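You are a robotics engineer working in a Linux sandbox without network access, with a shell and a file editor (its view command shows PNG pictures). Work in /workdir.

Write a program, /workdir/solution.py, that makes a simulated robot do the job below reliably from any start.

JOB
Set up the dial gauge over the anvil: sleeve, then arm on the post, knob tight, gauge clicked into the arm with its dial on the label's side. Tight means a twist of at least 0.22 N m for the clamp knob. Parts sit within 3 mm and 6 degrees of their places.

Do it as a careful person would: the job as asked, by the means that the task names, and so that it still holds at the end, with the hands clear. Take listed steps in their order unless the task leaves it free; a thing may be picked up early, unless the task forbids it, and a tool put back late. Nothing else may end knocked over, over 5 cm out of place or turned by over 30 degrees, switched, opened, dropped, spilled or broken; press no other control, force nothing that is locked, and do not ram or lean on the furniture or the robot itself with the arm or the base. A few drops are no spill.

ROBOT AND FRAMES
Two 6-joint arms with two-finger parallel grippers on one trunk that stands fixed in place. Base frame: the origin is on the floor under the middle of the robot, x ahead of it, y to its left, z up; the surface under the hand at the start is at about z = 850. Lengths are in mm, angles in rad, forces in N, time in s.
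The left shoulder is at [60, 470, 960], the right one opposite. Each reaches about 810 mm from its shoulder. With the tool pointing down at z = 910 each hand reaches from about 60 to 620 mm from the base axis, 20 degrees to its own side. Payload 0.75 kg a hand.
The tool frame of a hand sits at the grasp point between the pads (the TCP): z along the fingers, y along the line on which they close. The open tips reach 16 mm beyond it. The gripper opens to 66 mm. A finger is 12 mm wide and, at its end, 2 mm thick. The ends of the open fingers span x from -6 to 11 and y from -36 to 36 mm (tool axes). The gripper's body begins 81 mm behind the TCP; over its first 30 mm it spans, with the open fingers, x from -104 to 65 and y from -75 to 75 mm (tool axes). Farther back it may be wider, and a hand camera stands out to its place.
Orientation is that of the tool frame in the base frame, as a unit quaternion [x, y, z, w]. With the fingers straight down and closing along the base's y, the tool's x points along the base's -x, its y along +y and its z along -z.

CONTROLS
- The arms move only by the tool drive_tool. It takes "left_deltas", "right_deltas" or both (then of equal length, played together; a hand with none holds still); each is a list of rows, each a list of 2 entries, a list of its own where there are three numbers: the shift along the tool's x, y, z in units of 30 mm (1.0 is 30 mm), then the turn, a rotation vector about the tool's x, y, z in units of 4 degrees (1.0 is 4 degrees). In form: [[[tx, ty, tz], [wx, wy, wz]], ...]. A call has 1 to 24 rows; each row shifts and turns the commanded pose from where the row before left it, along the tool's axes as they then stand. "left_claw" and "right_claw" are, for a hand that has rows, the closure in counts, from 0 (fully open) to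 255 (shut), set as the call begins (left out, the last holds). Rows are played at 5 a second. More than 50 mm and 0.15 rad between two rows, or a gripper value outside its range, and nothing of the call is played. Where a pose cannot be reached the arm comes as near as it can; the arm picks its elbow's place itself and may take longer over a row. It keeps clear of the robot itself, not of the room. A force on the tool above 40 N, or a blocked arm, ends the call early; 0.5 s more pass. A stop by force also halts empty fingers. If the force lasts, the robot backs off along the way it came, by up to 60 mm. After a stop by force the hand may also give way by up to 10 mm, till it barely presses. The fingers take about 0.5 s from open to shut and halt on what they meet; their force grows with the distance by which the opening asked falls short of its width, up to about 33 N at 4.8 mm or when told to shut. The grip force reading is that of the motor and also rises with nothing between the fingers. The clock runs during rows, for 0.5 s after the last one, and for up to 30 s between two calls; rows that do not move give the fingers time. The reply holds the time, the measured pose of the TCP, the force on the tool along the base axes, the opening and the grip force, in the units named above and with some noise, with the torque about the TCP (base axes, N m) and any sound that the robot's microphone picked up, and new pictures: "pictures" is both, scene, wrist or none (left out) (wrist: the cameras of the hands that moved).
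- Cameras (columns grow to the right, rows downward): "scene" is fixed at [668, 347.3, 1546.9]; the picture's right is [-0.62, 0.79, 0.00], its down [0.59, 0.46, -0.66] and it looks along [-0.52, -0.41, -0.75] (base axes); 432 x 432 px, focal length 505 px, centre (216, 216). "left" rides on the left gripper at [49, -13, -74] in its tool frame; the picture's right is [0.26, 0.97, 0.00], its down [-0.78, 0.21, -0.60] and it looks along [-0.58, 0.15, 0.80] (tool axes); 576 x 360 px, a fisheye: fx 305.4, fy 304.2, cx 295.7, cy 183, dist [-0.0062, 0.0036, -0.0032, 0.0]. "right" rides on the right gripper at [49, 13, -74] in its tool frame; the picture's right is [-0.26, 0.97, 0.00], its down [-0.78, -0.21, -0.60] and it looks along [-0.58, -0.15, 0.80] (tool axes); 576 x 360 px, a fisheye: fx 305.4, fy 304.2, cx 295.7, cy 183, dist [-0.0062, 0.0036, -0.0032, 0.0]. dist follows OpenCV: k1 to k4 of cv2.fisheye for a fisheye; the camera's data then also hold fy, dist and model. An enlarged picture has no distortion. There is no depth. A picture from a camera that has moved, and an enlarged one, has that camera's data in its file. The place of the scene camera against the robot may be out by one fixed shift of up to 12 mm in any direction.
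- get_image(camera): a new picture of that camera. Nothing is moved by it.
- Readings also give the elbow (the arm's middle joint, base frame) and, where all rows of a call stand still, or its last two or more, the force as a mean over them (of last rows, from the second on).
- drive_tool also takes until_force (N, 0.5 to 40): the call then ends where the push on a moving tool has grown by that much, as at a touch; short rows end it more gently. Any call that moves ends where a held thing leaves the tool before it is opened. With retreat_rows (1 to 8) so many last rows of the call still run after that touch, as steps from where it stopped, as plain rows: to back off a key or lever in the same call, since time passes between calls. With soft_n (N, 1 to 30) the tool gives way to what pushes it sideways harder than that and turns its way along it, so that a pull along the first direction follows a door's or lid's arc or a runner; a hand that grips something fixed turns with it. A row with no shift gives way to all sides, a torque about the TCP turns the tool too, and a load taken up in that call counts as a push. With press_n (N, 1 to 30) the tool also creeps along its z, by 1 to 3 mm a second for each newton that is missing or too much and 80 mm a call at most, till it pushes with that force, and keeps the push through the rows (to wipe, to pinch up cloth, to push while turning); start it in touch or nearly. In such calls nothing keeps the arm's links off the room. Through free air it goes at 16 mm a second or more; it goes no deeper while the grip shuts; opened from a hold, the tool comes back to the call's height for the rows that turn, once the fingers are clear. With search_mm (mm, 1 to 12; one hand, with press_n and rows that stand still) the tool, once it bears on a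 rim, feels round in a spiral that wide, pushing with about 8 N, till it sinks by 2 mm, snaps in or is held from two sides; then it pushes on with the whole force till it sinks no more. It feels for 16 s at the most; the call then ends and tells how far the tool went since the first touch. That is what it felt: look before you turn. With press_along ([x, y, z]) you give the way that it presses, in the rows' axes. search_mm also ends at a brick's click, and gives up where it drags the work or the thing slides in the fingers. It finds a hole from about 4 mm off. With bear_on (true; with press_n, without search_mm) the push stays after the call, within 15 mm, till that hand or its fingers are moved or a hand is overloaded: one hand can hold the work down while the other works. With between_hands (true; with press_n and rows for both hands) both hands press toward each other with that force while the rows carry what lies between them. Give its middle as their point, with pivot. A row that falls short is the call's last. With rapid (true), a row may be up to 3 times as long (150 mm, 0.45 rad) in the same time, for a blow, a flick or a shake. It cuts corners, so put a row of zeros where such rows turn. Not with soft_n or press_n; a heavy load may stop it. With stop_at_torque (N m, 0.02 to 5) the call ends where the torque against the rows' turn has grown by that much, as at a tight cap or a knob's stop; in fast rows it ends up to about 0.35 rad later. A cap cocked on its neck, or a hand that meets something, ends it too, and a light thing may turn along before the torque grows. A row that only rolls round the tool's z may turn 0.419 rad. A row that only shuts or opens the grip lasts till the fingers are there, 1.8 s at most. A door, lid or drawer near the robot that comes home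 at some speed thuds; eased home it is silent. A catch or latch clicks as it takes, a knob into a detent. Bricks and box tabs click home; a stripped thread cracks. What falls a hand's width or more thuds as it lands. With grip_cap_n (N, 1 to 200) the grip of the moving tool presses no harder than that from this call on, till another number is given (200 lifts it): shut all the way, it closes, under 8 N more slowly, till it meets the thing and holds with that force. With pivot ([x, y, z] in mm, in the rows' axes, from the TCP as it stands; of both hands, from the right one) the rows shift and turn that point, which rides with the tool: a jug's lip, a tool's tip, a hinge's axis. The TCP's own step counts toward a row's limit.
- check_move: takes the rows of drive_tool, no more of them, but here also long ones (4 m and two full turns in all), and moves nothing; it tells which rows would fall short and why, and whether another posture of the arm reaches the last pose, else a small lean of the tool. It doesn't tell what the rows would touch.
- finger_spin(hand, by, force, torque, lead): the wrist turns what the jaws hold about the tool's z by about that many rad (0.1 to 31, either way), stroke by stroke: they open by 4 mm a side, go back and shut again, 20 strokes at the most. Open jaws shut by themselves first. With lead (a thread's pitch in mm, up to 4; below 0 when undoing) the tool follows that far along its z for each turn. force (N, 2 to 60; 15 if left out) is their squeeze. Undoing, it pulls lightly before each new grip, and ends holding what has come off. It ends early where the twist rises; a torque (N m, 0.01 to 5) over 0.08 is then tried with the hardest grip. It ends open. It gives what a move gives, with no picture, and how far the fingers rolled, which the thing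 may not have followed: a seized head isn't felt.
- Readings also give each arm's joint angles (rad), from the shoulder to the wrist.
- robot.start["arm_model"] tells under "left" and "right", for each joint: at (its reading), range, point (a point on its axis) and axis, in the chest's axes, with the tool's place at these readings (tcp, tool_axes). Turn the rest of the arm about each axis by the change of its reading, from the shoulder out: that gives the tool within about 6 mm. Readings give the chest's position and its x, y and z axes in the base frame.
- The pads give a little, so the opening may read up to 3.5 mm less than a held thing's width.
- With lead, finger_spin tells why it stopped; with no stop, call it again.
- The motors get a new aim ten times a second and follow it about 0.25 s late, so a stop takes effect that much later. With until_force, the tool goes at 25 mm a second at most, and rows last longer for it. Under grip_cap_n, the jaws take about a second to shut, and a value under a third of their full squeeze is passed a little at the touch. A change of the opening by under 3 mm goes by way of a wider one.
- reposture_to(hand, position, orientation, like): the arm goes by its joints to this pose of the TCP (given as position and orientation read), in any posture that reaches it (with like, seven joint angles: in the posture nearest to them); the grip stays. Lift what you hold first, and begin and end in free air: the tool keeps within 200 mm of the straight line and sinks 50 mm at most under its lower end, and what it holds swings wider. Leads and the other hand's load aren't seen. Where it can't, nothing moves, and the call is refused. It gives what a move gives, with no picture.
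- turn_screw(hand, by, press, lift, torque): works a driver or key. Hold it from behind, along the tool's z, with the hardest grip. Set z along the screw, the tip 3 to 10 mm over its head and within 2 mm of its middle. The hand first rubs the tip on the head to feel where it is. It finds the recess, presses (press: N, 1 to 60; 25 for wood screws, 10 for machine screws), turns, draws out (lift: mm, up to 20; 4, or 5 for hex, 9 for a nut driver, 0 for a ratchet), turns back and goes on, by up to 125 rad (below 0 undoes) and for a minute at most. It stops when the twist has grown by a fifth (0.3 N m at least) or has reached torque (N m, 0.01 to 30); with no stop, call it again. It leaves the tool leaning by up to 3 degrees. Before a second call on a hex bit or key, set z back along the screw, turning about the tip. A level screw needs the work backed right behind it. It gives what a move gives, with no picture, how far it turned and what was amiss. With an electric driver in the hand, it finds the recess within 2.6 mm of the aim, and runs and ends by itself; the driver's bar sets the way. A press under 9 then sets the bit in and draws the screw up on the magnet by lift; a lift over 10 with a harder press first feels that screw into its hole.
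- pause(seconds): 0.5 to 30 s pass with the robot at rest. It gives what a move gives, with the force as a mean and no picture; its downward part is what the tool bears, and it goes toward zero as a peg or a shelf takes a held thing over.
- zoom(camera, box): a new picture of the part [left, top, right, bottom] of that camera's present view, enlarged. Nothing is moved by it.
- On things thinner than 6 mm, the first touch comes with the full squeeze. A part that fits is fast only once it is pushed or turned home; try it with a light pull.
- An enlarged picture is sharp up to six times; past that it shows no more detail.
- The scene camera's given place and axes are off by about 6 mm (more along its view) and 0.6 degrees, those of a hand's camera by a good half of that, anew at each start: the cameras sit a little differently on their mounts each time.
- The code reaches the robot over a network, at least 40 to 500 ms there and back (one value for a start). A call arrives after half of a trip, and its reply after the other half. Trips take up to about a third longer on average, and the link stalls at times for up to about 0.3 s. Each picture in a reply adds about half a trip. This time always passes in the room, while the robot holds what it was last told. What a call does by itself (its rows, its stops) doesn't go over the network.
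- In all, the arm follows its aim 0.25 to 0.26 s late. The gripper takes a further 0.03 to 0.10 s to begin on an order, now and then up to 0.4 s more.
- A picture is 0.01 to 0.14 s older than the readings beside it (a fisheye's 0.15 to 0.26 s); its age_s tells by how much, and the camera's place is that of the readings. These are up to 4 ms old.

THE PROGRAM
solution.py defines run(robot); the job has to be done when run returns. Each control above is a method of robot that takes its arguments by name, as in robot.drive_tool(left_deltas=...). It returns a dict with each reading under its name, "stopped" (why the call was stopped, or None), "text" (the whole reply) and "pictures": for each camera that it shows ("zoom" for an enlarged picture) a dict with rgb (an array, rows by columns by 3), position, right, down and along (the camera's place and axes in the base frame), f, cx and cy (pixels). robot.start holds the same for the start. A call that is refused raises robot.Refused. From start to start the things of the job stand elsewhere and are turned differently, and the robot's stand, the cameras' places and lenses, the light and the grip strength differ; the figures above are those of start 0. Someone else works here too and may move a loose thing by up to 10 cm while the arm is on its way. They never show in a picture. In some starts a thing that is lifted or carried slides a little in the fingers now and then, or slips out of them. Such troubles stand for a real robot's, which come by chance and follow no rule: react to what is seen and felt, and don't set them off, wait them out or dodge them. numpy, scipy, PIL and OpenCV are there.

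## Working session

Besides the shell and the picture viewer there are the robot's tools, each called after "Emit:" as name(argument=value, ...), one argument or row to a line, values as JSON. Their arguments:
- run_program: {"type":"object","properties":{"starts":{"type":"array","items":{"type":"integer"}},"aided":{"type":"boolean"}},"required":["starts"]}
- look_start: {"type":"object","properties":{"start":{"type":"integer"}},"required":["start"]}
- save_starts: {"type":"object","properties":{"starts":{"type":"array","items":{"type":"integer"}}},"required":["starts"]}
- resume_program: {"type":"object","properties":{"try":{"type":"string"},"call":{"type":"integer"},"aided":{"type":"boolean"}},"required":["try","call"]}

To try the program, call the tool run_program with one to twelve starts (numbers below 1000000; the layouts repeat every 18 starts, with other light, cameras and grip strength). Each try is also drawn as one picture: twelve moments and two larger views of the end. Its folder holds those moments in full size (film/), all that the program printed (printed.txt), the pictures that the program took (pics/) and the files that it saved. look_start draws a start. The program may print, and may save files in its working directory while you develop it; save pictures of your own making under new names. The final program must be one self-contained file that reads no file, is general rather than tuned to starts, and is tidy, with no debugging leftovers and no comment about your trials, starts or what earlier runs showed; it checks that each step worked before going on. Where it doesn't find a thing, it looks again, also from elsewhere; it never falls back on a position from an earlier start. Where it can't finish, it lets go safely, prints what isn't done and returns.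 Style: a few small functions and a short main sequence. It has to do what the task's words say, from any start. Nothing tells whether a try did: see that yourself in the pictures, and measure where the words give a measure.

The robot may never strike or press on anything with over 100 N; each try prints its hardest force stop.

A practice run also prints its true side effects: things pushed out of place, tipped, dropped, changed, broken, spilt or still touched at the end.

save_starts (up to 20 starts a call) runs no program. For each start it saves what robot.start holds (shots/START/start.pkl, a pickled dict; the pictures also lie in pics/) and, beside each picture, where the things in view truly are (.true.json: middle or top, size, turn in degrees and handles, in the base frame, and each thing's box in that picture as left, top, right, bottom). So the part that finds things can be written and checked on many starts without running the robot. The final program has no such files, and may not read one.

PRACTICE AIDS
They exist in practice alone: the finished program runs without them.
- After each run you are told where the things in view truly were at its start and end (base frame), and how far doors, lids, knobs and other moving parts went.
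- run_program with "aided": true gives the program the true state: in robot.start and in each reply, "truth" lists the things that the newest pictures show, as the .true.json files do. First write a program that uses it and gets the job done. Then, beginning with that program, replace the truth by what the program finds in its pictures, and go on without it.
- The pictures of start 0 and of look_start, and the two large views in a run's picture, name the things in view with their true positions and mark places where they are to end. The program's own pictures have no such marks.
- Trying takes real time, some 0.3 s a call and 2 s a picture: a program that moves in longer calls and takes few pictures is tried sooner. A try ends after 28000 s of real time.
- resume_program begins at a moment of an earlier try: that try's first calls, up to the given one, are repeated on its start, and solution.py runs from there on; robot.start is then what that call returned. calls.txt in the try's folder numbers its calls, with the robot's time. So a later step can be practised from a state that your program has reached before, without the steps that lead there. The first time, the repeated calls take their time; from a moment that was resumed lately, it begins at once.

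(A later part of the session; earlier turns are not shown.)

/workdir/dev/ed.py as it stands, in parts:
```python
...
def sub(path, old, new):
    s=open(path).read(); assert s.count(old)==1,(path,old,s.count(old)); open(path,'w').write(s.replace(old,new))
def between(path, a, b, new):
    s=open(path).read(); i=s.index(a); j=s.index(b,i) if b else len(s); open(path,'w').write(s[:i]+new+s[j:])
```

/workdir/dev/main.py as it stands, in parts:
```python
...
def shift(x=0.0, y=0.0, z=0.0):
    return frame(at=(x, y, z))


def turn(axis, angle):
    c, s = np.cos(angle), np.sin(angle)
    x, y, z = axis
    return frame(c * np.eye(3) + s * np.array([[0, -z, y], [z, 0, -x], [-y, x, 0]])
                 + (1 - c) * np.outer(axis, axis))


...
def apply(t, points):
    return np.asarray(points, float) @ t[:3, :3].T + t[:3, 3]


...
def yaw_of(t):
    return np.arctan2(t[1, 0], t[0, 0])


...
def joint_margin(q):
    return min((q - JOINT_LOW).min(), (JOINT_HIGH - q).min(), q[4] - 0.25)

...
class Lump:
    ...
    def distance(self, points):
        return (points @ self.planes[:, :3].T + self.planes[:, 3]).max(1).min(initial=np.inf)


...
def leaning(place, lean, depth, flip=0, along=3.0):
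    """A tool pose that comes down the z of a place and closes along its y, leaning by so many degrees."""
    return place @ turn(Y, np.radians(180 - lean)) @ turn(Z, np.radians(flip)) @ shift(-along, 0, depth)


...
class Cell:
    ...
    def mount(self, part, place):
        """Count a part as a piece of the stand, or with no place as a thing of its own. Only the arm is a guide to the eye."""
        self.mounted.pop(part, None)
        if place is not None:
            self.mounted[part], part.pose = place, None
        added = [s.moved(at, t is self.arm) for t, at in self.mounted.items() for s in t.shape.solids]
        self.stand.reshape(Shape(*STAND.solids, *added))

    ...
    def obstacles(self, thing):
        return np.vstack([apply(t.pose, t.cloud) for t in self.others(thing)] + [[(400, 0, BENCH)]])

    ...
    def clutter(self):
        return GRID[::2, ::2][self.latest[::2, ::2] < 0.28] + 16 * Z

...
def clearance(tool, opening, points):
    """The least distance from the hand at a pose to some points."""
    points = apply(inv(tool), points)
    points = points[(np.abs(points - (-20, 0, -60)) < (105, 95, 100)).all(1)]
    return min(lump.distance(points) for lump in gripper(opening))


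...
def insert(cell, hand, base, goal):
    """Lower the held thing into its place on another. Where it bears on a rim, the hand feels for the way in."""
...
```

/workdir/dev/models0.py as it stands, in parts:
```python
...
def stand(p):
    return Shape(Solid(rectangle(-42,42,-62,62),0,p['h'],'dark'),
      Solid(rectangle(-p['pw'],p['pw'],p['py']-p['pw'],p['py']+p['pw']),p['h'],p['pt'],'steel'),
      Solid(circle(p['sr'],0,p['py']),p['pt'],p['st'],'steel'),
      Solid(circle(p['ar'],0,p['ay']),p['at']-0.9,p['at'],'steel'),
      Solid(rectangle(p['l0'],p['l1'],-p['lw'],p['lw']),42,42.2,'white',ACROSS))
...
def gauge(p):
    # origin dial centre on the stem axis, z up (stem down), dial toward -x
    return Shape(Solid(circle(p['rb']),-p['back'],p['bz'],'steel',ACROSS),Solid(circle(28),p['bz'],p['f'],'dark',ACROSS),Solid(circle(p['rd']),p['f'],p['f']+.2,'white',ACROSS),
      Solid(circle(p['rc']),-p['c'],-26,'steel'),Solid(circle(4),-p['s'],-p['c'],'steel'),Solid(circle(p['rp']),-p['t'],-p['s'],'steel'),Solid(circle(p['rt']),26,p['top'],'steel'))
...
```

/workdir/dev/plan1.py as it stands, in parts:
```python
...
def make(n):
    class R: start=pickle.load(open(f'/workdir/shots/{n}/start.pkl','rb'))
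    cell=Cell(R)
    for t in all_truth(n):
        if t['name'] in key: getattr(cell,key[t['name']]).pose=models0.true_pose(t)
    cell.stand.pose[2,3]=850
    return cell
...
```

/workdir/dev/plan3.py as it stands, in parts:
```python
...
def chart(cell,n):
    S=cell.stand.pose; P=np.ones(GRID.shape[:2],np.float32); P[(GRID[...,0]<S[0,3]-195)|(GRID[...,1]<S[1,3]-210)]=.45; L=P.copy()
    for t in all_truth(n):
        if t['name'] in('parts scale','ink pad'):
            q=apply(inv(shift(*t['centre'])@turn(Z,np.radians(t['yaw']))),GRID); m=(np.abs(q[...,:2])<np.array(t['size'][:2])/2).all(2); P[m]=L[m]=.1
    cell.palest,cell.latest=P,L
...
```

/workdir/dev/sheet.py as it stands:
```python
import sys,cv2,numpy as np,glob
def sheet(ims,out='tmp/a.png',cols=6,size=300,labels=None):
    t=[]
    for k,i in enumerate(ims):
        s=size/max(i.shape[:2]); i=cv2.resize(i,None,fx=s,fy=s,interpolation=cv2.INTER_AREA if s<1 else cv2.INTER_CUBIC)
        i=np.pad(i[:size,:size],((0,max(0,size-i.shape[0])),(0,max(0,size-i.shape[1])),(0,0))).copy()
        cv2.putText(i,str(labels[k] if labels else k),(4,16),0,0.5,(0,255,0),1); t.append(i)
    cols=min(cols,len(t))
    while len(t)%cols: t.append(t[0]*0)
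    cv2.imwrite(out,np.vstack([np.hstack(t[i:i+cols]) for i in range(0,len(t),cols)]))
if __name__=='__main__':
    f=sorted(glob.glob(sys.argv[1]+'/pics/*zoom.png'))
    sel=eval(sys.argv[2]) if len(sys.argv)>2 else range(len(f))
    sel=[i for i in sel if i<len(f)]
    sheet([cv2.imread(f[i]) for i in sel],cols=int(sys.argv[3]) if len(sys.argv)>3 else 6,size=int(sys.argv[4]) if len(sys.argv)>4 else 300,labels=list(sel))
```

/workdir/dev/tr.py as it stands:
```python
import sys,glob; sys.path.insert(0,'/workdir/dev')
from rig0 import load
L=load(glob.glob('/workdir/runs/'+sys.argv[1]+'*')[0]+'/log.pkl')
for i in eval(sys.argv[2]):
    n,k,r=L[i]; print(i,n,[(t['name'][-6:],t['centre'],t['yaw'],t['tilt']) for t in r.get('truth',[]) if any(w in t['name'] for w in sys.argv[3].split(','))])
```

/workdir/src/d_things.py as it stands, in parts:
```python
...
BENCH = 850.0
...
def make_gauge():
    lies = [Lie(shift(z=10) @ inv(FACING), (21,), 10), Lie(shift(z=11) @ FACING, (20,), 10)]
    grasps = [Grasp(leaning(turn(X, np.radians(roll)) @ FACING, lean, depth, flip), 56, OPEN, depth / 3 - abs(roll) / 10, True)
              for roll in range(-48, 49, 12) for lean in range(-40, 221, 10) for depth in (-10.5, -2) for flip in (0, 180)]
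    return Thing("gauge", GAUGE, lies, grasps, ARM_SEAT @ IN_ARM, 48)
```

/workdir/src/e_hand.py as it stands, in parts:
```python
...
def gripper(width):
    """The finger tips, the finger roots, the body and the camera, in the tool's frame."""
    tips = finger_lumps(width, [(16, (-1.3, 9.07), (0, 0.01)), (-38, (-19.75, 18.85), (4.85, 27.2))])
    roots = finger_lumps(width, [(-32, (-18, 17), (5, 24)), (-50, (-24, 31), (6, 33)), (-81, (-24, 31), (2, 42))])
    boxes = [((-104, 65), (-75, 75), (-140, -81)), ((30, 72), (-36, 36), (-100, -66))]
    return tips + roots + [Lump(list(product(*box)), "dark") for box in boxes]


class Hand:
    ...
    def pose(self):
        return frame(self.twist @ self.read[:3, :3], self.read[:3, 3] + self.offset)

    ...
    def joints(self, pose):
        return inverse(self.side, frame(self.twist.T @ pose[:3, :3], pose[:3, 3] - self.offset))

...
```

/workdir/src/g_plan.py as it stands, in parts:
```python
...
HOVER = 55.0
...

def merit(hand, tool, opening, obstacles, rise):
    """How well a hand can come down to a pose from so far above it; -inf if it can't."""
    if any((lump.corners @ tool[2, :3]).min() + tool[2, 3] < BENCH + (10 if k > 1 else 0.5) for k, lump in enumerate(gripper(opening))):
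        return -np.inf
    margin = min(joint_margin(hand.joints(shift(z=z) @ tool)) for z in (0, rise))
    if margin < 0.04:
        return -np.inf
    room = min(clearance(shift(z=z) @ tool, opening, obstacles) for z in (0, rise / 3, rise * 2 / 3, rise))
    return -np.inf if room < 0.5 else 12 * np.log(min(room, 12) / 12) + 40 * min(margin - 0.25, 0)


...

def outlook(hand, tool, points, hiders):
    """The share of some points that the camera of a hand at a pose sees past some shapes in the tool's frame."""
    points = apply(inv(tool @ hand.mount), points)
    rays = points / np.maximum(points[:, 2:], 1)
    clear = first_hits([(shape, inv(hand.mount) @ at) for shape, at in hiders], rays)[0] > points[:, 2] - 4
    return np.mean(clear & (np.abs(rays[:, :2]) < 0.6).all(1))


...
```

View /workdir/shots/6/pics/000_scene.png

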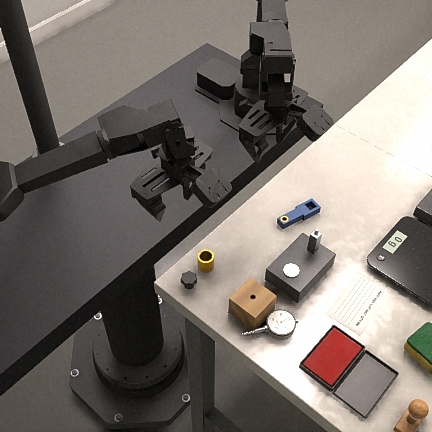

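```bash
cd /workdir; cat dev/plan1.py | head -40; cat dev/plan3.py | head -30; ls runs/032_start60/ov | head -20; cat > tmp/z.py <<'EOF'
import cv2
im=cv2.imread('/workdir/shots/6/pics/000_scene.png'); cv2.imwrite('/workdir/tmp/a.png',cv2.resize(im[130:380,80:330],None,fx=4,fy=4,interpolation=cv2.INTER_CUBIC))
EOF
python3 tmp/z.py
```

```text
import sys,pickle,time; sys.path.insert(0,'/workdir/dev')
from devrun import *
key={'gauge stand':'stand','gauge rest':'rest','height sleeve':'sleeve','gauge arm':'arm','clamp knob':'knob','dial gauge':'gauge'}
def make(n):
    class R: start=pickle.load(open(f'/workdir/shots/{n}/start.pkl','rb'))
    cell=Cell(R)
    for t in all_truth(n):
        if t['name'] in key: getattr(cell,key[t['name']]).pose=models0.true_pose(t)
    cell.stand.pose[2,3]=850
    return cell
if __name__=='__main__':
  for n in range(18):
    cell=make(n); S=cell.stand.pose; G=cell.gauge
    for t,g in [(cell.sleeve,S@shift(0,POST,39)),(cell.arm,S@shift(0,POST,74)@turn(Z,-np.pi/2)),(cell.knob,S@shift(0,POST,92))]:
        t.pose=g; cell.stand.join(t)
    goal=S@shift(0,ANVIL,124); obs=cell.obstacles(G)
    s=f'{n:2d} stand {S[:2,3]} gauge {G.pose[:3,3]} stem {-G.pose[:3,2]} face {-G.pose[2,0]:.1f}'
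    for h in cell.hands:
        a=np.array([merit(h,G.pose@g.tool,66,obs,45) for g in G.grasps])>-np.inf; b=np.array([merit(h,goal@g.tool,66,obs,60) for g in G.grasps])>-np.inf
        a0=np.array([merit(h,G.pose@g.tool,66,obs[:0],45) for g in G.grasps])>-np.inf
        s+=f' | {h.side[0]} pick {a.sum()}({a0.sum()}) place {b.sum()} both {(a&b).sum()}'
    print(s)
from plan1 import *
def chart(cell,n):
    S=cell.stand.pose; P=np.ones(GRID.shape[:2],np.float32); P[(GRID[...,0]<S[0,3]-195)|(GRID[...,1]<S[1,3]-210)]=.45; L=P.copy()
    for t in all_truth(n):
        if t['name'] in('parts scale','ink pad'):
            q=apply(inv(shift(*t['centre'])@turn(Z,np.radians(t['yaw']))),GRID); m=(np.abs(q[...,:2])<np.array(t['size'][:2])/2).all(2); P[m]=L[m]=.1
    cell.palest,cell.latest=P,L
def one(n):
    cell=make(n); S=cell.stand.pose; chart(cell,n); out=[]
    if n==14: cell.gauge.pose=cell.gauge.pose@shift(z=-43)@turn(Y,np.pi)
    for t in cell.things[2:]:
        s=t.name+':'; t0=time.time()
        for leg in range(5):
            try: m=next_move(cell,t)
            except Trouble: s+=' NONE'; break
            tool=m.thing.pose@inv(m.grip); room=clearance(tool,m.grasp.opening,np.vstack([cell.obstacles(m.thing),cell.clutter()]))
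            s+=f" {m.thing.name if m.thing is not t else ''}{m.hand.side[0]}{m.merit:.0f}(o{m.grasp.opening:.0f} room {min(room,99):.0f} lean {np.degrees(np.arccos(-tool[2,2])):.0f}/{np.degrees(np.arccos(-(m.goal@inv(m.grip))[2,2])):.0f})>"+(m.base.name if m.base else f'{m.goal[0,3]:.0f},{m.goal[1,3]:.0f}')
            if m.base is cell.stand: break
            m.thing.pose=m.goal
        cell.mount(t,t.seat); out.append(s.replace('>stand','')+f' {time.time()-t0:.0f}s')
    return f'{n} '+' | '.join(out)
if __name__=='__main__':
    import multiprocessing as mp
    with mp.Pool(2) as p:
        for r in p.imap(one,eval(sys.argv[1])): print(r,flush=True)
005.jpg
010.jpg
015.jpg
018.jpg
023.jpg
028.jpg
031.jpg
034.jpg
039.jpg
044.jpg
049.jpg
054.jpg
057.jpg
062.jpg
067.jpg
072.jpg
077.jpg
080.jpg
083.jpg
089.jpg
```

View /workdir/tmp/a.png

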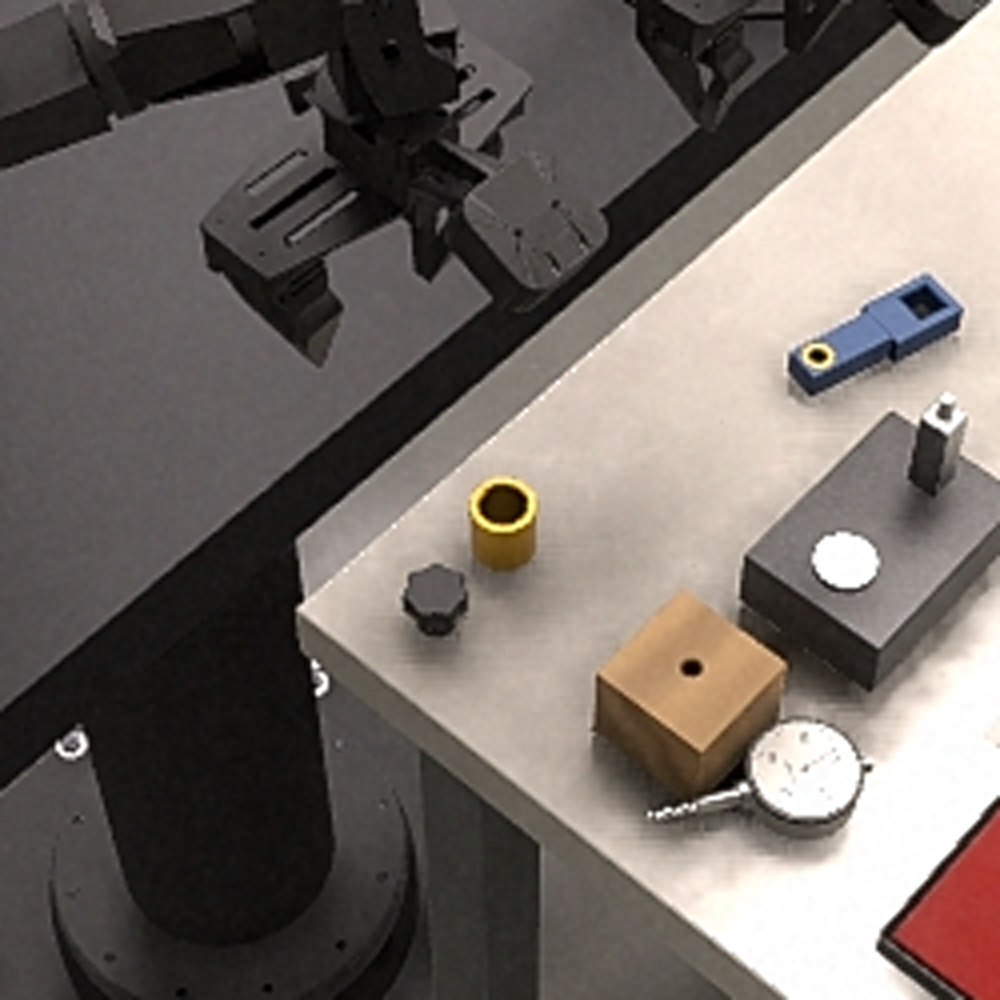

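```bash
cd /workdir/dev; export OMP_NUM_THREADS=1 OPENBLAS_NUM_THREADS=1; cat > ../tmp/p6.py <<'EOF'
import sys; sys.path.insert(0,'/workdir/dev')
from plan3 import *
n=6; cell=make(n); chart(cell,n)
for t in cell.things[2:5]: cell.mount(t,t.seat)
G=cell.gauge; print(G.pose)
obs=np.vstack([cell.obstacles(G),cell.clutter()])
res=[]
for roll in range(-66,67,6):
  for lean in range(-50,51,5):
    for side in (-20,-10,0,10,20):
      for depth in (-10.5,-6,-2):
        for flip in (0,180):
          g=leaning(turn(X,np.radians(roll))@FACING@turn(X,np.radians(side)),lean,depth,flip)
          tool=G.pose@g
          for h in cell.hands:
            m=min(joint_margin(h.joints(shift(z=z)@tool)) for z in (0,55))
            if m<0.04: continue
            low=min((l.corners@tool[2,:3]).min()+tool[2,3]-850 for l in gripper(66))
            if low<0.5: continue
            r=[min(l.distance(apply(inv(shift(z=z)@tool),obs)) for z in (0,18,36)) for l in gripper(66)]
            rc=clearance(tool,56,obs)
            res.append((min(min(r),rc),h.side,roll,lean,side,depth,flip,round(m,2),round(low,1),np.round(r)))
res.sort(key=lambda r:-r[0])
for s in (-20,-10,0,10,20):
  print('side',s)
  for r in [r for r in res if r[4]==s][:8]: print(r)
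EOF
time python3 ../tmp/p6.py
```

```text
[[  0.0  -0.8   0.5 503.7]
 [  0.0   0.5   0.8 -11.0]
 [ -1.0   0.0   0.0 860.0]
 [  0.0   0.0   0.0   1.0]]
side -20
side -10
side 0
(np.float64(-0.392132979126945), 'right', 42, 20, 0, -10.5, 0, np.float64(0.07), np.float64(2.8), array([ 4.0,  8.0,  4.0,  8.0, 13.0,  5.0]))
(np.float64(-1.252144022120092), 'right', 42, 20, 0, -10.5, 180, np.float64(0.17), np.float64(3.4), array([ 6.0,  4.0,  7.0,  3.0, 13.0, 37.0]))
(np.float64(-2.2355942761670953), 'right', 42, 25, 0, -10.5, 0, np.float64(0.29), np.float64(2.5), array([ 5.0,  6.0,  2.0,  7.0, 11.0, -1.0]))
(np.float64(-2.428294843066695), 'right', 48, 20, 0, -10.5, 180, np.float64(0.08), np.float64(3.4), array([ 2.0,  8.0,  2.0,  8.0, 11.0, 39.0]))
(np.float64(-2.5279086021861232), 'right', 48, 25, 0, -10.5, 0, np.float64(0.25), np.float64(2.5), array([ 8.0,  2.0,  8.0,  2.0, 11.0, -1.0]))
(np.float64(-3.0588513892579954), 'right', 48, 25, 0, -10.5, 180, np.float64(0.28), np.float64(3.2), array([ 2.0,  7.0,  2.0,  7.0, 11.0, 35.0]))
(np.float64(-3.1430609005777157), 'right', 48, 30, 0, -10.5, 180, np.float64(0.33), np.float64(3.1), array([ 1.0,  7.0,  2.0,  5.0,  5.0, 31.0]))
(np.float64(-3.156360223699899), 'right', 36, 20, 0, -10.5, 0, np.float64(0.15), np.float64(2.8), array([ 2.0, 12.0, -1.0, 13.0, 15.0,  5.0]))
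side 10
side 20
real	0m5.944s
user	0m5.864s
sys	0m0.064s
```

```bash
cd /workdir/dev; export OMP_NUM_THREADS=1 OPENBLAS_NUM_THREADS=1; cat > ../tmp/p7.py <<'EOF'
import sys; sys.path.insert(0,'/workdir/dev')
from plan3 import *
for n in range(18):
    cell=make(n); S=cell.stand.pose[:2,3]
    print(n,S,' '.join(f'{t.name} {np.round(t.pose[:2,3]-S).astype(int)}' for t in cell.things[1:] if t.pose is not None), 'stem',np.degrees(np.arctan2(-cell.gauge.pose[1,2],-cell.gauge.pose[0,2])).round(),'arm',np.degrees(yaw_of(cell.arm.pose)).round())
EOF
python3 ../tmp/p7.py; cd ..; python3 dev/tr.py 032_start60 '[1,3,6]' 'dial,rest' 2>&1 | tail
```

```text
0 [405.0  15.0] rest [ -15 -135] sleeve [ 23 193] arm [-143  -57] knob [  7 127] gauge [-99 -49] stem 57.0 arm 92.0
1 [ 455.0 -135.0] rest [ -15 -135] sleeve [-34 260] arm [-148   20] knob [-166  -39] gauge [ 15 108] stem 166.0 arm 55.0
2 [405.0 -85.0] rest [ -15 -135] sleeve [-101  195] arm [-151   95] knob [-144    3] gauge [-75 -47] stem 91.0 arm 20.0
3 [405.0 -35.0] rest [  25 -140] sleeve [-102  158] arm [-85  25] knob [-141 -134] gauge [ -49 -133] stem 65.0 arm -143.0
4 [405.0 -85.0] rest [ -15 -135] sleeve [-161  144] arm [-76  28] knob [-131   11] gauge [-78 103] stem 3.0 arm -93.0
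5 [405.0  15.0] rest [ -15 -135] sleeve [-42 136] arm [-112   50] knob [ 16 144] gauge [-184 -111] stem 8.0 arm -72.0
6 [455.0 115.0] rest [ -15 -135] sleeve [-153 -115] arm [-81 149] knob [-147 -171] gauge [  49 -126] stem -123.0 arm -106.0
7 [405.0  15.0] rest [  -3 -149] sleeve [-51 166] arm [-110  -47] knob [-121 -148] gauge [-159   71] stem 18.0 arm 87.0
8 [455.0 -35.0] rest [ -15 -135] sleeve [-141   51] arm [-92 108] knob [-114 -102] gauge [  50 -150] stem -145.0 arm 10.0
9 [455.0  65.0] rest [ -15 -135] sleeve [-145   76] arm [  6 178] knob [-133    3] gauge [-69 -78] stem 179.0 arm 109.0
10 [455.0 -35.0] rest [ -15 -135] sleeve [-127  184] arm [-106   27] knob [-140  -87] gauge [  2 120] stem 126.0 arm 116.0
11 [405.0 -85.0] rest [ -15 -135] sleeve [ 22 281] arm [-138   34] knob [-86 -51] gauge [-10 118] stem 168.0 arm 88.0
12 [405.0 -35.0] rest [ -15 -135] sleeve [-125   49] arm [-11 166] knob [-119 -117] gauge [  45 -123] stem -114.0 arm -55.0
13 [455.0 -35.0] rest [ -15 -135] sleeve [-113  -92] arm [-34 308] knob [-62 166] gauge [-111   22] stem 117.0 arm -129.0
14 [405.0 -35.0] rest [ -52 -139] sleeve [-124 -104] arm [-98 -11] knob [-51 146] gauge [123 -57] stem -135.0 arm -176.0
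15 [455.0 115.0] rest [ -15 -135] sleeve [-84 -52] arm [-88 183] knob [ -2 113] gauge [-121 -163] stem -32.0 arm -124.0
16 [405.0 -85.0] rest [  12 -145] sleeve [-101  -76] arm [-53 225] knob [-156    9] gauge [  12 -146] stem -180.0 arm 95.0
17 [455.0 -85.0] rest [ -15 -135] sleeve [ 23 151] arm [-109  178] knob [-137   52] gauge [-146 -130] stem -176.0 arm 3.0
1 drive_tool [(' gauge', [492.0, -29.0, 860.0], -33.0, 90), ('e rest', [440.0, -20.0, 876.0], -90.0, 0)]
3 drive_tool [(' gauge', [492.0, -29.0, 860.0], -33.0, 90), ('e rest', [440.0, -20.0, 876.0], -90.0, 0)]
6 drive_tool [(' gauge', [492.0, -29.0, 860.0], -33.0, 90)]
```

```bash
cd /workdir; export OMP_NUM_THREADS=1 OPENBLAS_NUM_THREADS=1; cat > tmp/e2.py <<'EOF'
import sys; sys.path.insert(0,'dev')
from ed import *
between('src/g_plan.py','def merit(','def outlook','''def merit(hand, tool, opening, obstacles, rise, width=None):
    """How well a hand can come down to a pose from so far above it and close to a width; -inf if it can't.

    The closing fingers may brush another thing, but no more.
    """
    lows = [apply(tool, lump.corners)[:, 2].min() - BENCH for lump in gripper(opening)]
    if min(lows[:2]) < 0.5 or min(lows[2:]) < 10:
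        return -np.inf
    margin = min(joint_margin(hand.joints(shift(z=z) @ tool)) for z in (0, rise))
    if margin < 0.04:
        return -np.inf
    room = min(clearance(shift(z=z) @ tool, opening, obstacles) for z in (0, rise / 3, rise * 2 / 3, rise))
    if width and room >= 0.5:
        room = min(room, clearance(tool, width, obstacles) + 5)
    return -np.inf if room < 0.5 else 12 * np.log(min(room, 12) / 12) + 40 * min(margin - 0.25, 0)


def grasp_merit(hand, tool, grasp, obstacles, rise=HOVER):
    return merit(hand, tool, grasp.opening, obstacles, rise, grasp.width) + grasp.worth / 2


''')
sub('src/d_things.py','range(-48, 49, 12)','range(-44, 45, 11)')
EOF
python3 tmp/e2.py; sh build.sh; cd dev; time timeout 550 python3 plan5.py 'range(18)'
```

```text
0 sleeve: l-1(room 16/23 0/0) 1s | arm: l-28(room 11/13 0/0)>260,40 l-7(room 16/20 0/0) 8s | knob: l-2(room 13/13 10/10) 2s | gauge: r-37(room 15/17 19/60)>rest r-7(room 21/26 70/70) 8s
1 sleeve: r-16(room 29/29 34/34) 1s | arm: r-7(room 25/25 0/0) 0s | knob: r-1(room 55/55 0/0) 1s | gauge: l-25(room 13/15 40/40)>310,-160 r-4(room 31/33 10/80) 5s
2 sleeve: l-6(room 31/36 26/26) 1s | arm: r-7(room 19/19 0/0) 0s | knob: r-2(room 26/27 10/10) 2s | gauge: r-41(room 3/5 40/40)>260,-160 r-4(room 28/28 10/80) 9s
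3 sleeve: l-4(room 78/78 18/18) 1s | arm: r-13(room 11/15 18/18) 0s | knob: r-4(room 31/38 18/18) 1s | gauge: r-14(room 9/9 20/73) 1s
4 sleeve: r0(room 24/29 0/0) 2s | arm: r-49(room 4/6 0/0)>260,-160 r-7(room 56/56 0/0) 2s | knob: r-2(room 33/36 10/10) 2s | gauge: r-11(room 13/13 20/73) 1s
5 sleeve: l-1(room 15/15 0/0) 1s | arm: l-7(room 17/17 0/0) 0s | knob: l-0(room 15/15 0/0) 1s | gauge: r-4(room 99/99 10/80) 1s
6 sleeve: l-1(room 14/14 0/0) 1s | arm: l-7(room 25/25 0/0) 0s | knob: l-2(room 30/34 10/10) 1s | gauge: r-40(room 5/0 20/20)>310,-40 l-5(room 37/39 10/80) 3s
7 sleeve: l-1(room 36/44 0/0) 1s | arm: l-7(room 22/25 0/0) 0s | knob: l-6(room 28/28 26/26) 1s | gauge: r-4(room 80/80 10/80) 1s
8 sleeve: l-6(room 13/13 26/26) 1s | arm: l-13(room 33/37 26/26) 0s | knob: r-6(room 22/28 26/26) 1s | gauge: r-15(room 9/9 10/81) 1s
9 sleeve: l-1(room 22/29 0/0) 1s | arm: l-7(room 35/40 0/0) 0s | knob: l0(room 39/46 0/0) 1s | gauge: l-19(room 16/14 20/20)>310,-80 r-4(room 31/35 10/80) 11s
10 sleeve: l-6(room 36/36 26/26) 1s | arm: l-25(room 13/14 0/0)>310,0 r-13(room 15/15 26/26) 7s | knob: l-6(room 54/58 26/26) 1s | gauge: l-19(room 15/15 30/30)>310,-120 r-4(room 99/99 10/80) 11s
11 sleeve: l-6(room 38/38 26/26) 1s | arm: r-7(room 53/53 0/0) 0s | knob: r-2(room 16/18 10/10) 2s | gauge: l-20(room 12/13 40/40)>260,-80 r-4(room 99/99 10/80) 16s
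12 sleeve: l-4(room 13/13 18/18) 1s | arm: l-12(room 18/18 10/10) 0s | knob: r-4(room 23/31 18/18) 1s | gauge: r-31(room 7/4 0/0)>260,-160 r-4(room 32/34 10/80) 8s
13 sleeve: r-6(room 23/26 26/26) 1s | arm: l-13(room 99/99 26/26) 0s | knob: l-6(room 99/99 26/26) 1s | gauge: r-7(room 13/17 10/81) 1s
14 sleeve: r-4(room 13/14 18/18) 1s | arm: r-11(room 41/41 18/18) 0s | knob: l-4(room 18/18 18/18) 1s | gauge: r-45(room 5/5 30/61)>rest r-7(room 26/26 70/70) 8s
15 sleeve: l-1(room 16/16 0/0) 1s | arm: l-7(room 53/59 0/0) 0s | knob: l-2(room 13/13 10/10) 1s | gauge: l-5(room 20/22 10/80) 1s
16 sleeve: r0(room 15/19 0/0) 1s | arm: l-13(room 18/18 26/26) 0s | knob: r-2(room 43/44 10/10) 1s | gauge: r-23(room 11/13 62/62) 10s
17 sleeve: l-9(room 22/22 34/34) 1s | arm: l-15(room 99/99 34/34) 0s | knob: r-4(room 52/52 18/18) 1s | gauge: r-4(room 99/99 10/80) 1s
real	1m27.166s
user	2m47.534s
sys	0m0.202s
```

```bash
cd /workdir; grep -n "scan . gauge\|PICK\|TROUBLE\|NEXT_MOVE\|checkpoint" runs/032_start60/out.txt | tail -40; cat dev/ovs.py; cat dev/replay.py | head -30; cat tmp/k4.py
```

```text
238:[175]   scan r gauge 0.50 - hint [498.5 -12.1] 13s
244:[180]   scan l gauge 0.39 - hint [498.5 -12.1] 14s
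248:[183]   scan l gauge 0.39 - hint [498.5 -12.1] 13s
254:[188]   scan r gauge 0.41 - hint [498.5 -12.1] 11s
256:[188] checkpoint fit_partarm
257:[188] NEXT_MOVE arm
259:[188] PICK
266:[193] TROUBLE pick the arm is not where it was
267:[193] TROUBLE fit_part the arm is not where it was
276:[199]   scan l gauge 0.40 - hint [498.5 -12.1] 11s
282:[204]   scan r gauge 0.50 - hint [505.4  -8.1] 17s
288:[209]   scan l gauge 0.56 [507.7  -7.7 856.4] [ 121.5   10.6 -119.9] hint [507.7  -7.7] 11s
290:[209] NEXT_MOVE arm
292:[209] PICK
346:[243] checkpoint fit_partknob
347:[243] NEXT_MOVE knob
349:[243] PICK
405:[281] checkpoint tighten
588:[459] checkpoint check_clamp
602:[462] checkpoint fit_partgauge
603:[462] NEXT_MOVE gauge
605:[462] PICK
631:[478] TROUBLE pick the gauge is not seen in the right hand
632:[478] TROUBLE fit_part the gauge is not seen in the right hand
646:[482] TROUBLE put_down the gauge is not seen in the right hand
647:[482] TROUBLE set_aside the gauge is not seen in the right hand
662:[487] TROUBLE put_down the gauge is not seen in the right hand
663:[487] TROUBLE set_aside the gauge is not seen in the right hand
678:[492] TROUBLE put_down the gauge is not seen in the right hand
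679:[492] TROUBLE set_aside the gauge is not seen in the right hand
694:[497] TROUBLE put_down the gauge is not seen in the right hand
695:[497] TROUBLE set_aside the gauge is not seen in the right hand
710:[502] TROUBLE put_down the gauge is not seen in the right hand
711:[502] TROUBLE set_aside the gauge is not seen in the right hand
726:[507] TROUBLE put_down the gauge is not seen in the right hand
727:[507] TROUBLE set_aside the gauge is not seen in the right hand
742:[512] TROUBLE put_down the gauge is not seen in the right hand
743:[512] TROUBLE set_aside the gauge is not seen in the right hand
755:[515] TROUBLE put_down the gauge is not seen in the right hand
756:[515] TROUBLE set_aside the gauge is not seen in the right hand
import sys,glob,cv2; sys.path.insert(0,'/workdir/dev')
from sheet import sheet
f=sorted(glob.glob(glob.glob('/workdir/runs/'+sys.argv[1]+'*')[0]+'/ov/*.jpg')); n=[int(x.split('/')[-1][:-4]) for x in f]
sel=eval(sys.argv[2]) if len(sys.argv)>2 else n
k=[i for i,x in enumerate(n) if x in sel]
sheet([cv2.imread(f[i]) for i in k],out='/workdir/tmp/a.png',cols=int(sys.argv[3]) if len(sys.argv)>3 else 4,size=int(sys.argv[4]) if len(sys.argv)>4 else 450,labels=[n[i] for i in k])
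"""replay a run's log through its code version to dump the fits: python3 dev/replay.py RUN"""
import sys,glob,pickle,os; sys.path.insert(0,'/workdir/dev')
from rig0 import load
import main as M
folder=glob.glob('/workdir/runs/'+sys.argv[1]+'*')[0]; L=load(folder+'/log.pkl')
class End(Exception): pass
class R:
    start=L[0][2]; n=0; Refused=End
    def __getattr__(s,name):
        def call(**k):
            R.n+=1
            if R.n>=len(L) or L[R.n][0]!=name or R.n>int(sys.argv[2]): raise End
            return L[R.n][2]
        return call
D=[]; sight=M.Cell.sight
def sight2(self,hand,view,thing,*a):
    r=sight(self,hand,view,thing,*a)
    D.append(dict(n=R.n,thing=thing.name,pose=None if r is None else M.inv(view.pose)@r,mount=hand.mount,width=hand.width,cam=view.pose,tool=hand.pose,held=hand.held and hand.held.name,mounted={t.name:p for t,p in self.mounted.items()},poses={t.name:t.pose for t in self.things})); return r
M.Cell.sight=sight2
try: M.run(R())
except End: pass
pickle.dump(D,open(folder+'/fits.pkl','wb')); print(len(D),R.n)
import sys; sys.path.insert(0,'/workdir/dev')
from devrun import *
D=pickle.load(open('/workdir/tmp/swing.pkl','rb'))
class R: start=pickle.load(open('/workdir/shots/0/start.pkl','rb'))
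def one(d):
    cell=Cell(R); h=cell.hands[d['side']=='right']; vars(h).update(d['ck']['hands'][d['side']=='right']); h.width=d['width']
    S,A,K,G=cell.stand,cell.arm,cell.knob,cell.gauge; S.pose=d['ck']['things']['stand']['pose']; T=d['T']
    v=View(d['pic']); h.read=v.pose@inv(h.given_mount); v.pose=h.pose@h.mount
    cell.mount(cell.sleeve,SLEEVE_SEAT); cell.mount(K,KNOB_SEAT); cell.mount(A,ARM_SEAT)
    if d['kind']!='c': G.pose=S.pose@G.seat
    for _ in range(2): ok=cell.bearings(h,v,S,(8,8,3,3),.15)
    cell.mount(A,None); A.pose=S.pose@ARM_SEAT
    cell.bearings(h,v,S,(3,3,2,3),0); cell.bearings(h,v,S,(3,3,2,3),0)
    s,P=cell.sight(h,v,A,doubt(A.pose,2,2,.5,4),0.05); o=six(inv(A.pose)@P)
    ty=T['arm']['yaw']-T['stand']['yaw']; y=np.radians(T['stand']['yaw']+90); g=np.array([np.cos(y),np.sin(y)])@(np.array(T['gauge']['centre'][:2])-T['stand']['centre'][:2])
    ex=''
    if d['kind']!='c':
        G.pose=P@IN_ARM; sg,Q=cell.sight(h,v,G,doubt(G.pose,3,2,1.5,3),0.05); q=inv(S.pose)@Q
        ex=f' gauge {sg:.2f} x {q[0,3]:.1f} tip {apply(q,(0,0,-77))[0]:.1f} true {g:.1f}'
    return d['kind'],o[5]-ty,f"{d['run'][-10:]} {d['kind']} {ok} {s:.2f} yaw {o[5]:.1f} true {ty} shift {o[:3]}"+ex
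if __name__=='__main__':
    import multiprocessing as mp
    with mp.Pool(2) as p: r=p.map(one,D)
    for k in 'cre':
        e=np.array([x[1] for x in r if x[0]==k]); print(k,f'mean {e.mean():.2f} sd {e.std():.2f}')
        for x in r:
            if x[0]==k: print('  ',x[2])
```

```bash
cd /workdir; sed -n '283,290p;602,645p' runs/032_start60/out.txt | cut -c1-190; python3 dev/ovs.py 032_start60 '[204,209]+list(range(463,480))' 3 500
```

```text
[205]    drive r 18  [ 225.5 -381.0 1076.0] err [-4.5 -1.0 -4.0] F [3.2 2.3 3.6] tq 0.09 w 65.9  
[206]    drive r 2  [ 225.8 -382.7 1076.7] err [-4.2 -2.7 -3.3] F [-3.4 -0.9 -5.0] tq -0.08 w 65.9  
[207]    drive l 17  [ 342.7   81.2 1059.1] err [ 4.0 -0.1 -5.9] F [-5.8  8.6 -3.8] tq 0.07 w 65.9  
[208]    drive l 2  [ 343.2   78.5 1059.5] err [ 4.5 -2.8 -5.5] F [ 4.8 -5.6  2.0] tq -0.03 w 65.9  
[209]   see l stand 0.79 559 [-6.5  2.2  1.7 -0.3  0.3 -0.1] 
[209]   scan l gauge 0.56 [507.7  -7.7 856.4] [ 121.5   10.6 -119.9] hint [507.7  -7.7] 11s
[209] FIT_PART arm
[209] NEXT_MOVE arm
[462] checkpoint fit_partgauge
[462] NEXT_MOVE gauge
[462]   gauge right -38 open 66.0 at [507.8  -8.0 860.0] tool z [ 0.5  0.1 -0.9] -> None [285.0   0.0 860.0] [ 0.4 -0.3 -0.9] cpu 467
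[462] PICK
[463]    drive l 16  [ 230.5  380.2 1078.0] err [ 0.5  0.2 -2.0] F [ 4.3 -2.7  3.9] tq -0.05 w 65.9  
[464]    drive l 2  [ 228.8  381.2 1078.0] err [-1.2  1.2 -2.0] F [ 1.8 -1.6 -1.1] tq -0.04 w 65.9  
[465]    drive r 24  [ 483.5 -100.6 1011.2] err [ 4.8  0.3 -5.8] F [-7.1 -7.5 -1.8] tq -0.08 w 65.9  
[466]    drive r 8  [ 506.4   -9.9 1003.1] err [ 6.7  0.2 -8.1] F [-6.4 -7.6 -1.3] tq -0.11 w 65.9  
[467]    drive r 6  [501.9  -9.7 920.0] err [ 1.8 -0.2 -2.6] F [-8.2 -9.9 -0.9] tq 0.00 w 65.9  
[468]   see r stand 0.81 50 [ 1.7 -2.3 -0.8  0.2 -0.0  0.2] 
[468]   see r gauge 0.68 337 [-4.9  0.7  2.3  0.2 -1.7  1.0] 
[468]   see r gauge 0.69 337 [-2.3 -0.1  2.3  0.1 -1.9  0.2] 
[468]   see r rest 0.64 299 [-0.6  2.0  0.1 -0.9  1.4 -0.3] 
[469]    drive r 3  [496.5 -10.9 894.2] err [-0.9 -2.3  0.6] F [10.4 12.3 -0.9] tq 0.05 w 65.9  
[470]    drive r 6  [497.0 -12.4 889.9] err [-0.4 -3.8 -3.7] F [2.1 1.5 3.2] tq 0.00 w 65.9  
[471]    drive r 6  [496.3  -9.6 893.3] err [-1.1 -1.0 -0.3] F [-2.7 -4.0  1.0] tq 0.02 w 65.9  
[472]    drive r 6  [497.2  -9.2 893.6] err [-0.2 -0.6 -0.0] F [-0.4 -1.0  2.7] tq 0.05 w 65.9  
[473]   see r gauge 0.65 333 [ 0.6  0.7  0.2 -0.3  0.0  0.4] 
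[474]    drive r 6  [497.1  -9.6 892.4] err [-0.3 -1.0 -1.2] F [-1.5 -1.5  1.5] tq -0.04 w 65.9  
[475]    drive r 5  [498.5  -8.1 868.3] err [1.1 0.5 0.7] F [0.4 1.5 3.6] tq 0.02 w 65.9  
[476]    drive r 4  [498.4  -8.8 867.3] err [ 1.0 -0.2 -0.3] F [-4.6 -4.7  2.1] tq 0.08 w 56.4  
[477]    drive r 7  [498.5  -9.6 922.0] err [ 1.1 -1.0 -0.6] F [ 1.6  1.9 -5.2] tq -0.05 w 56.4  
[478]   see r gauge 0.09 310 [-2.1  5.2 -1.6  0.3  5.1  1.6] REJECTED
[478]   see r gauge 0.10 289 [ 8.0  0.3 -3.0 -3.1 -1.4 -0.6] REJECTED
[478]   see r gauge 0.09 312 [-1.5  5.8  1.7  0.2 -0.8 -0.1] REJECTED
[478]   see r gauge 0.10 373 [-9.7 -5.9 -2.6 -1.2  1.8  2.3] REJECTED
[478]   see r gauge 0.11 374 [-4.3  5.1  0.4  0.9  0.3  0.5] REJECTED
[478]   see r gauge 0.10 411 [-5.8  0.3 -0.8  2.6 -0.2 -0.3] REJECTED
[478]   see r gauge 0.17 394 [-6.0  4.3 -1.8  1.4  3.7 -0.6] REJECTED
[478] TROUBLE pick the gauge is not seen in the right hand
[478] TROUBLE fit_part the gauge is not seen in the right hand
[478] BACK_OFF
[479]    drive r 7  [497.8  -8.5 989.8] err [-1.4  1.6 12.5] F [ -8.8 -10.8  -4.3] tq -0.03 w 56.4  
[479] SET_ASIDE right
[479] PUT_DOWN right
[480]    drive r 13  [ 275.2    2.7 1023.8] err [-3.3  1.0 10.0] F [ 2.9 12.9  0.3] tq 0.16 w 56.4  
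[481]    drive r 6  [278.7   1.8 922.0] err [-0.1 -1.3 -0.3] F [-2.5 -7.2 -0.2] tq -0.08 w 56.4  
[482]   see r gauge 0.07 312 [ 2.3 -3.0 -3.2 -0.6  2.0  0.0] REJECTED
[482]   see r gauge 0.07 292 [ 3.6 -2.8 -0.5  0.5  1.4 -0.2] REJECTED
[482]   see r gauge 0.06 324 [ 1.3 -2.4 -4.0 -1.1 -0.3 -0.1] REJECTED
[482]   see r gauge 0.05 316 [ 0.6 -1.1  0.4  0.9 -1.4  0.3] REJECTED
[482]   see r gauge 0.06 382 [-5.1  1.8 -2.2 -1.0  2.0  0.5] REJECTED
[482]   see r gauge 0.07 375 [-2.8  0.1 -1.1 -0.6 -2.6  0.3] REJECTED
[482]   see r gauge 0.07 394 [-3.9  7.2 -0.9 -0.7  2.0  0.6] REJECTED
```

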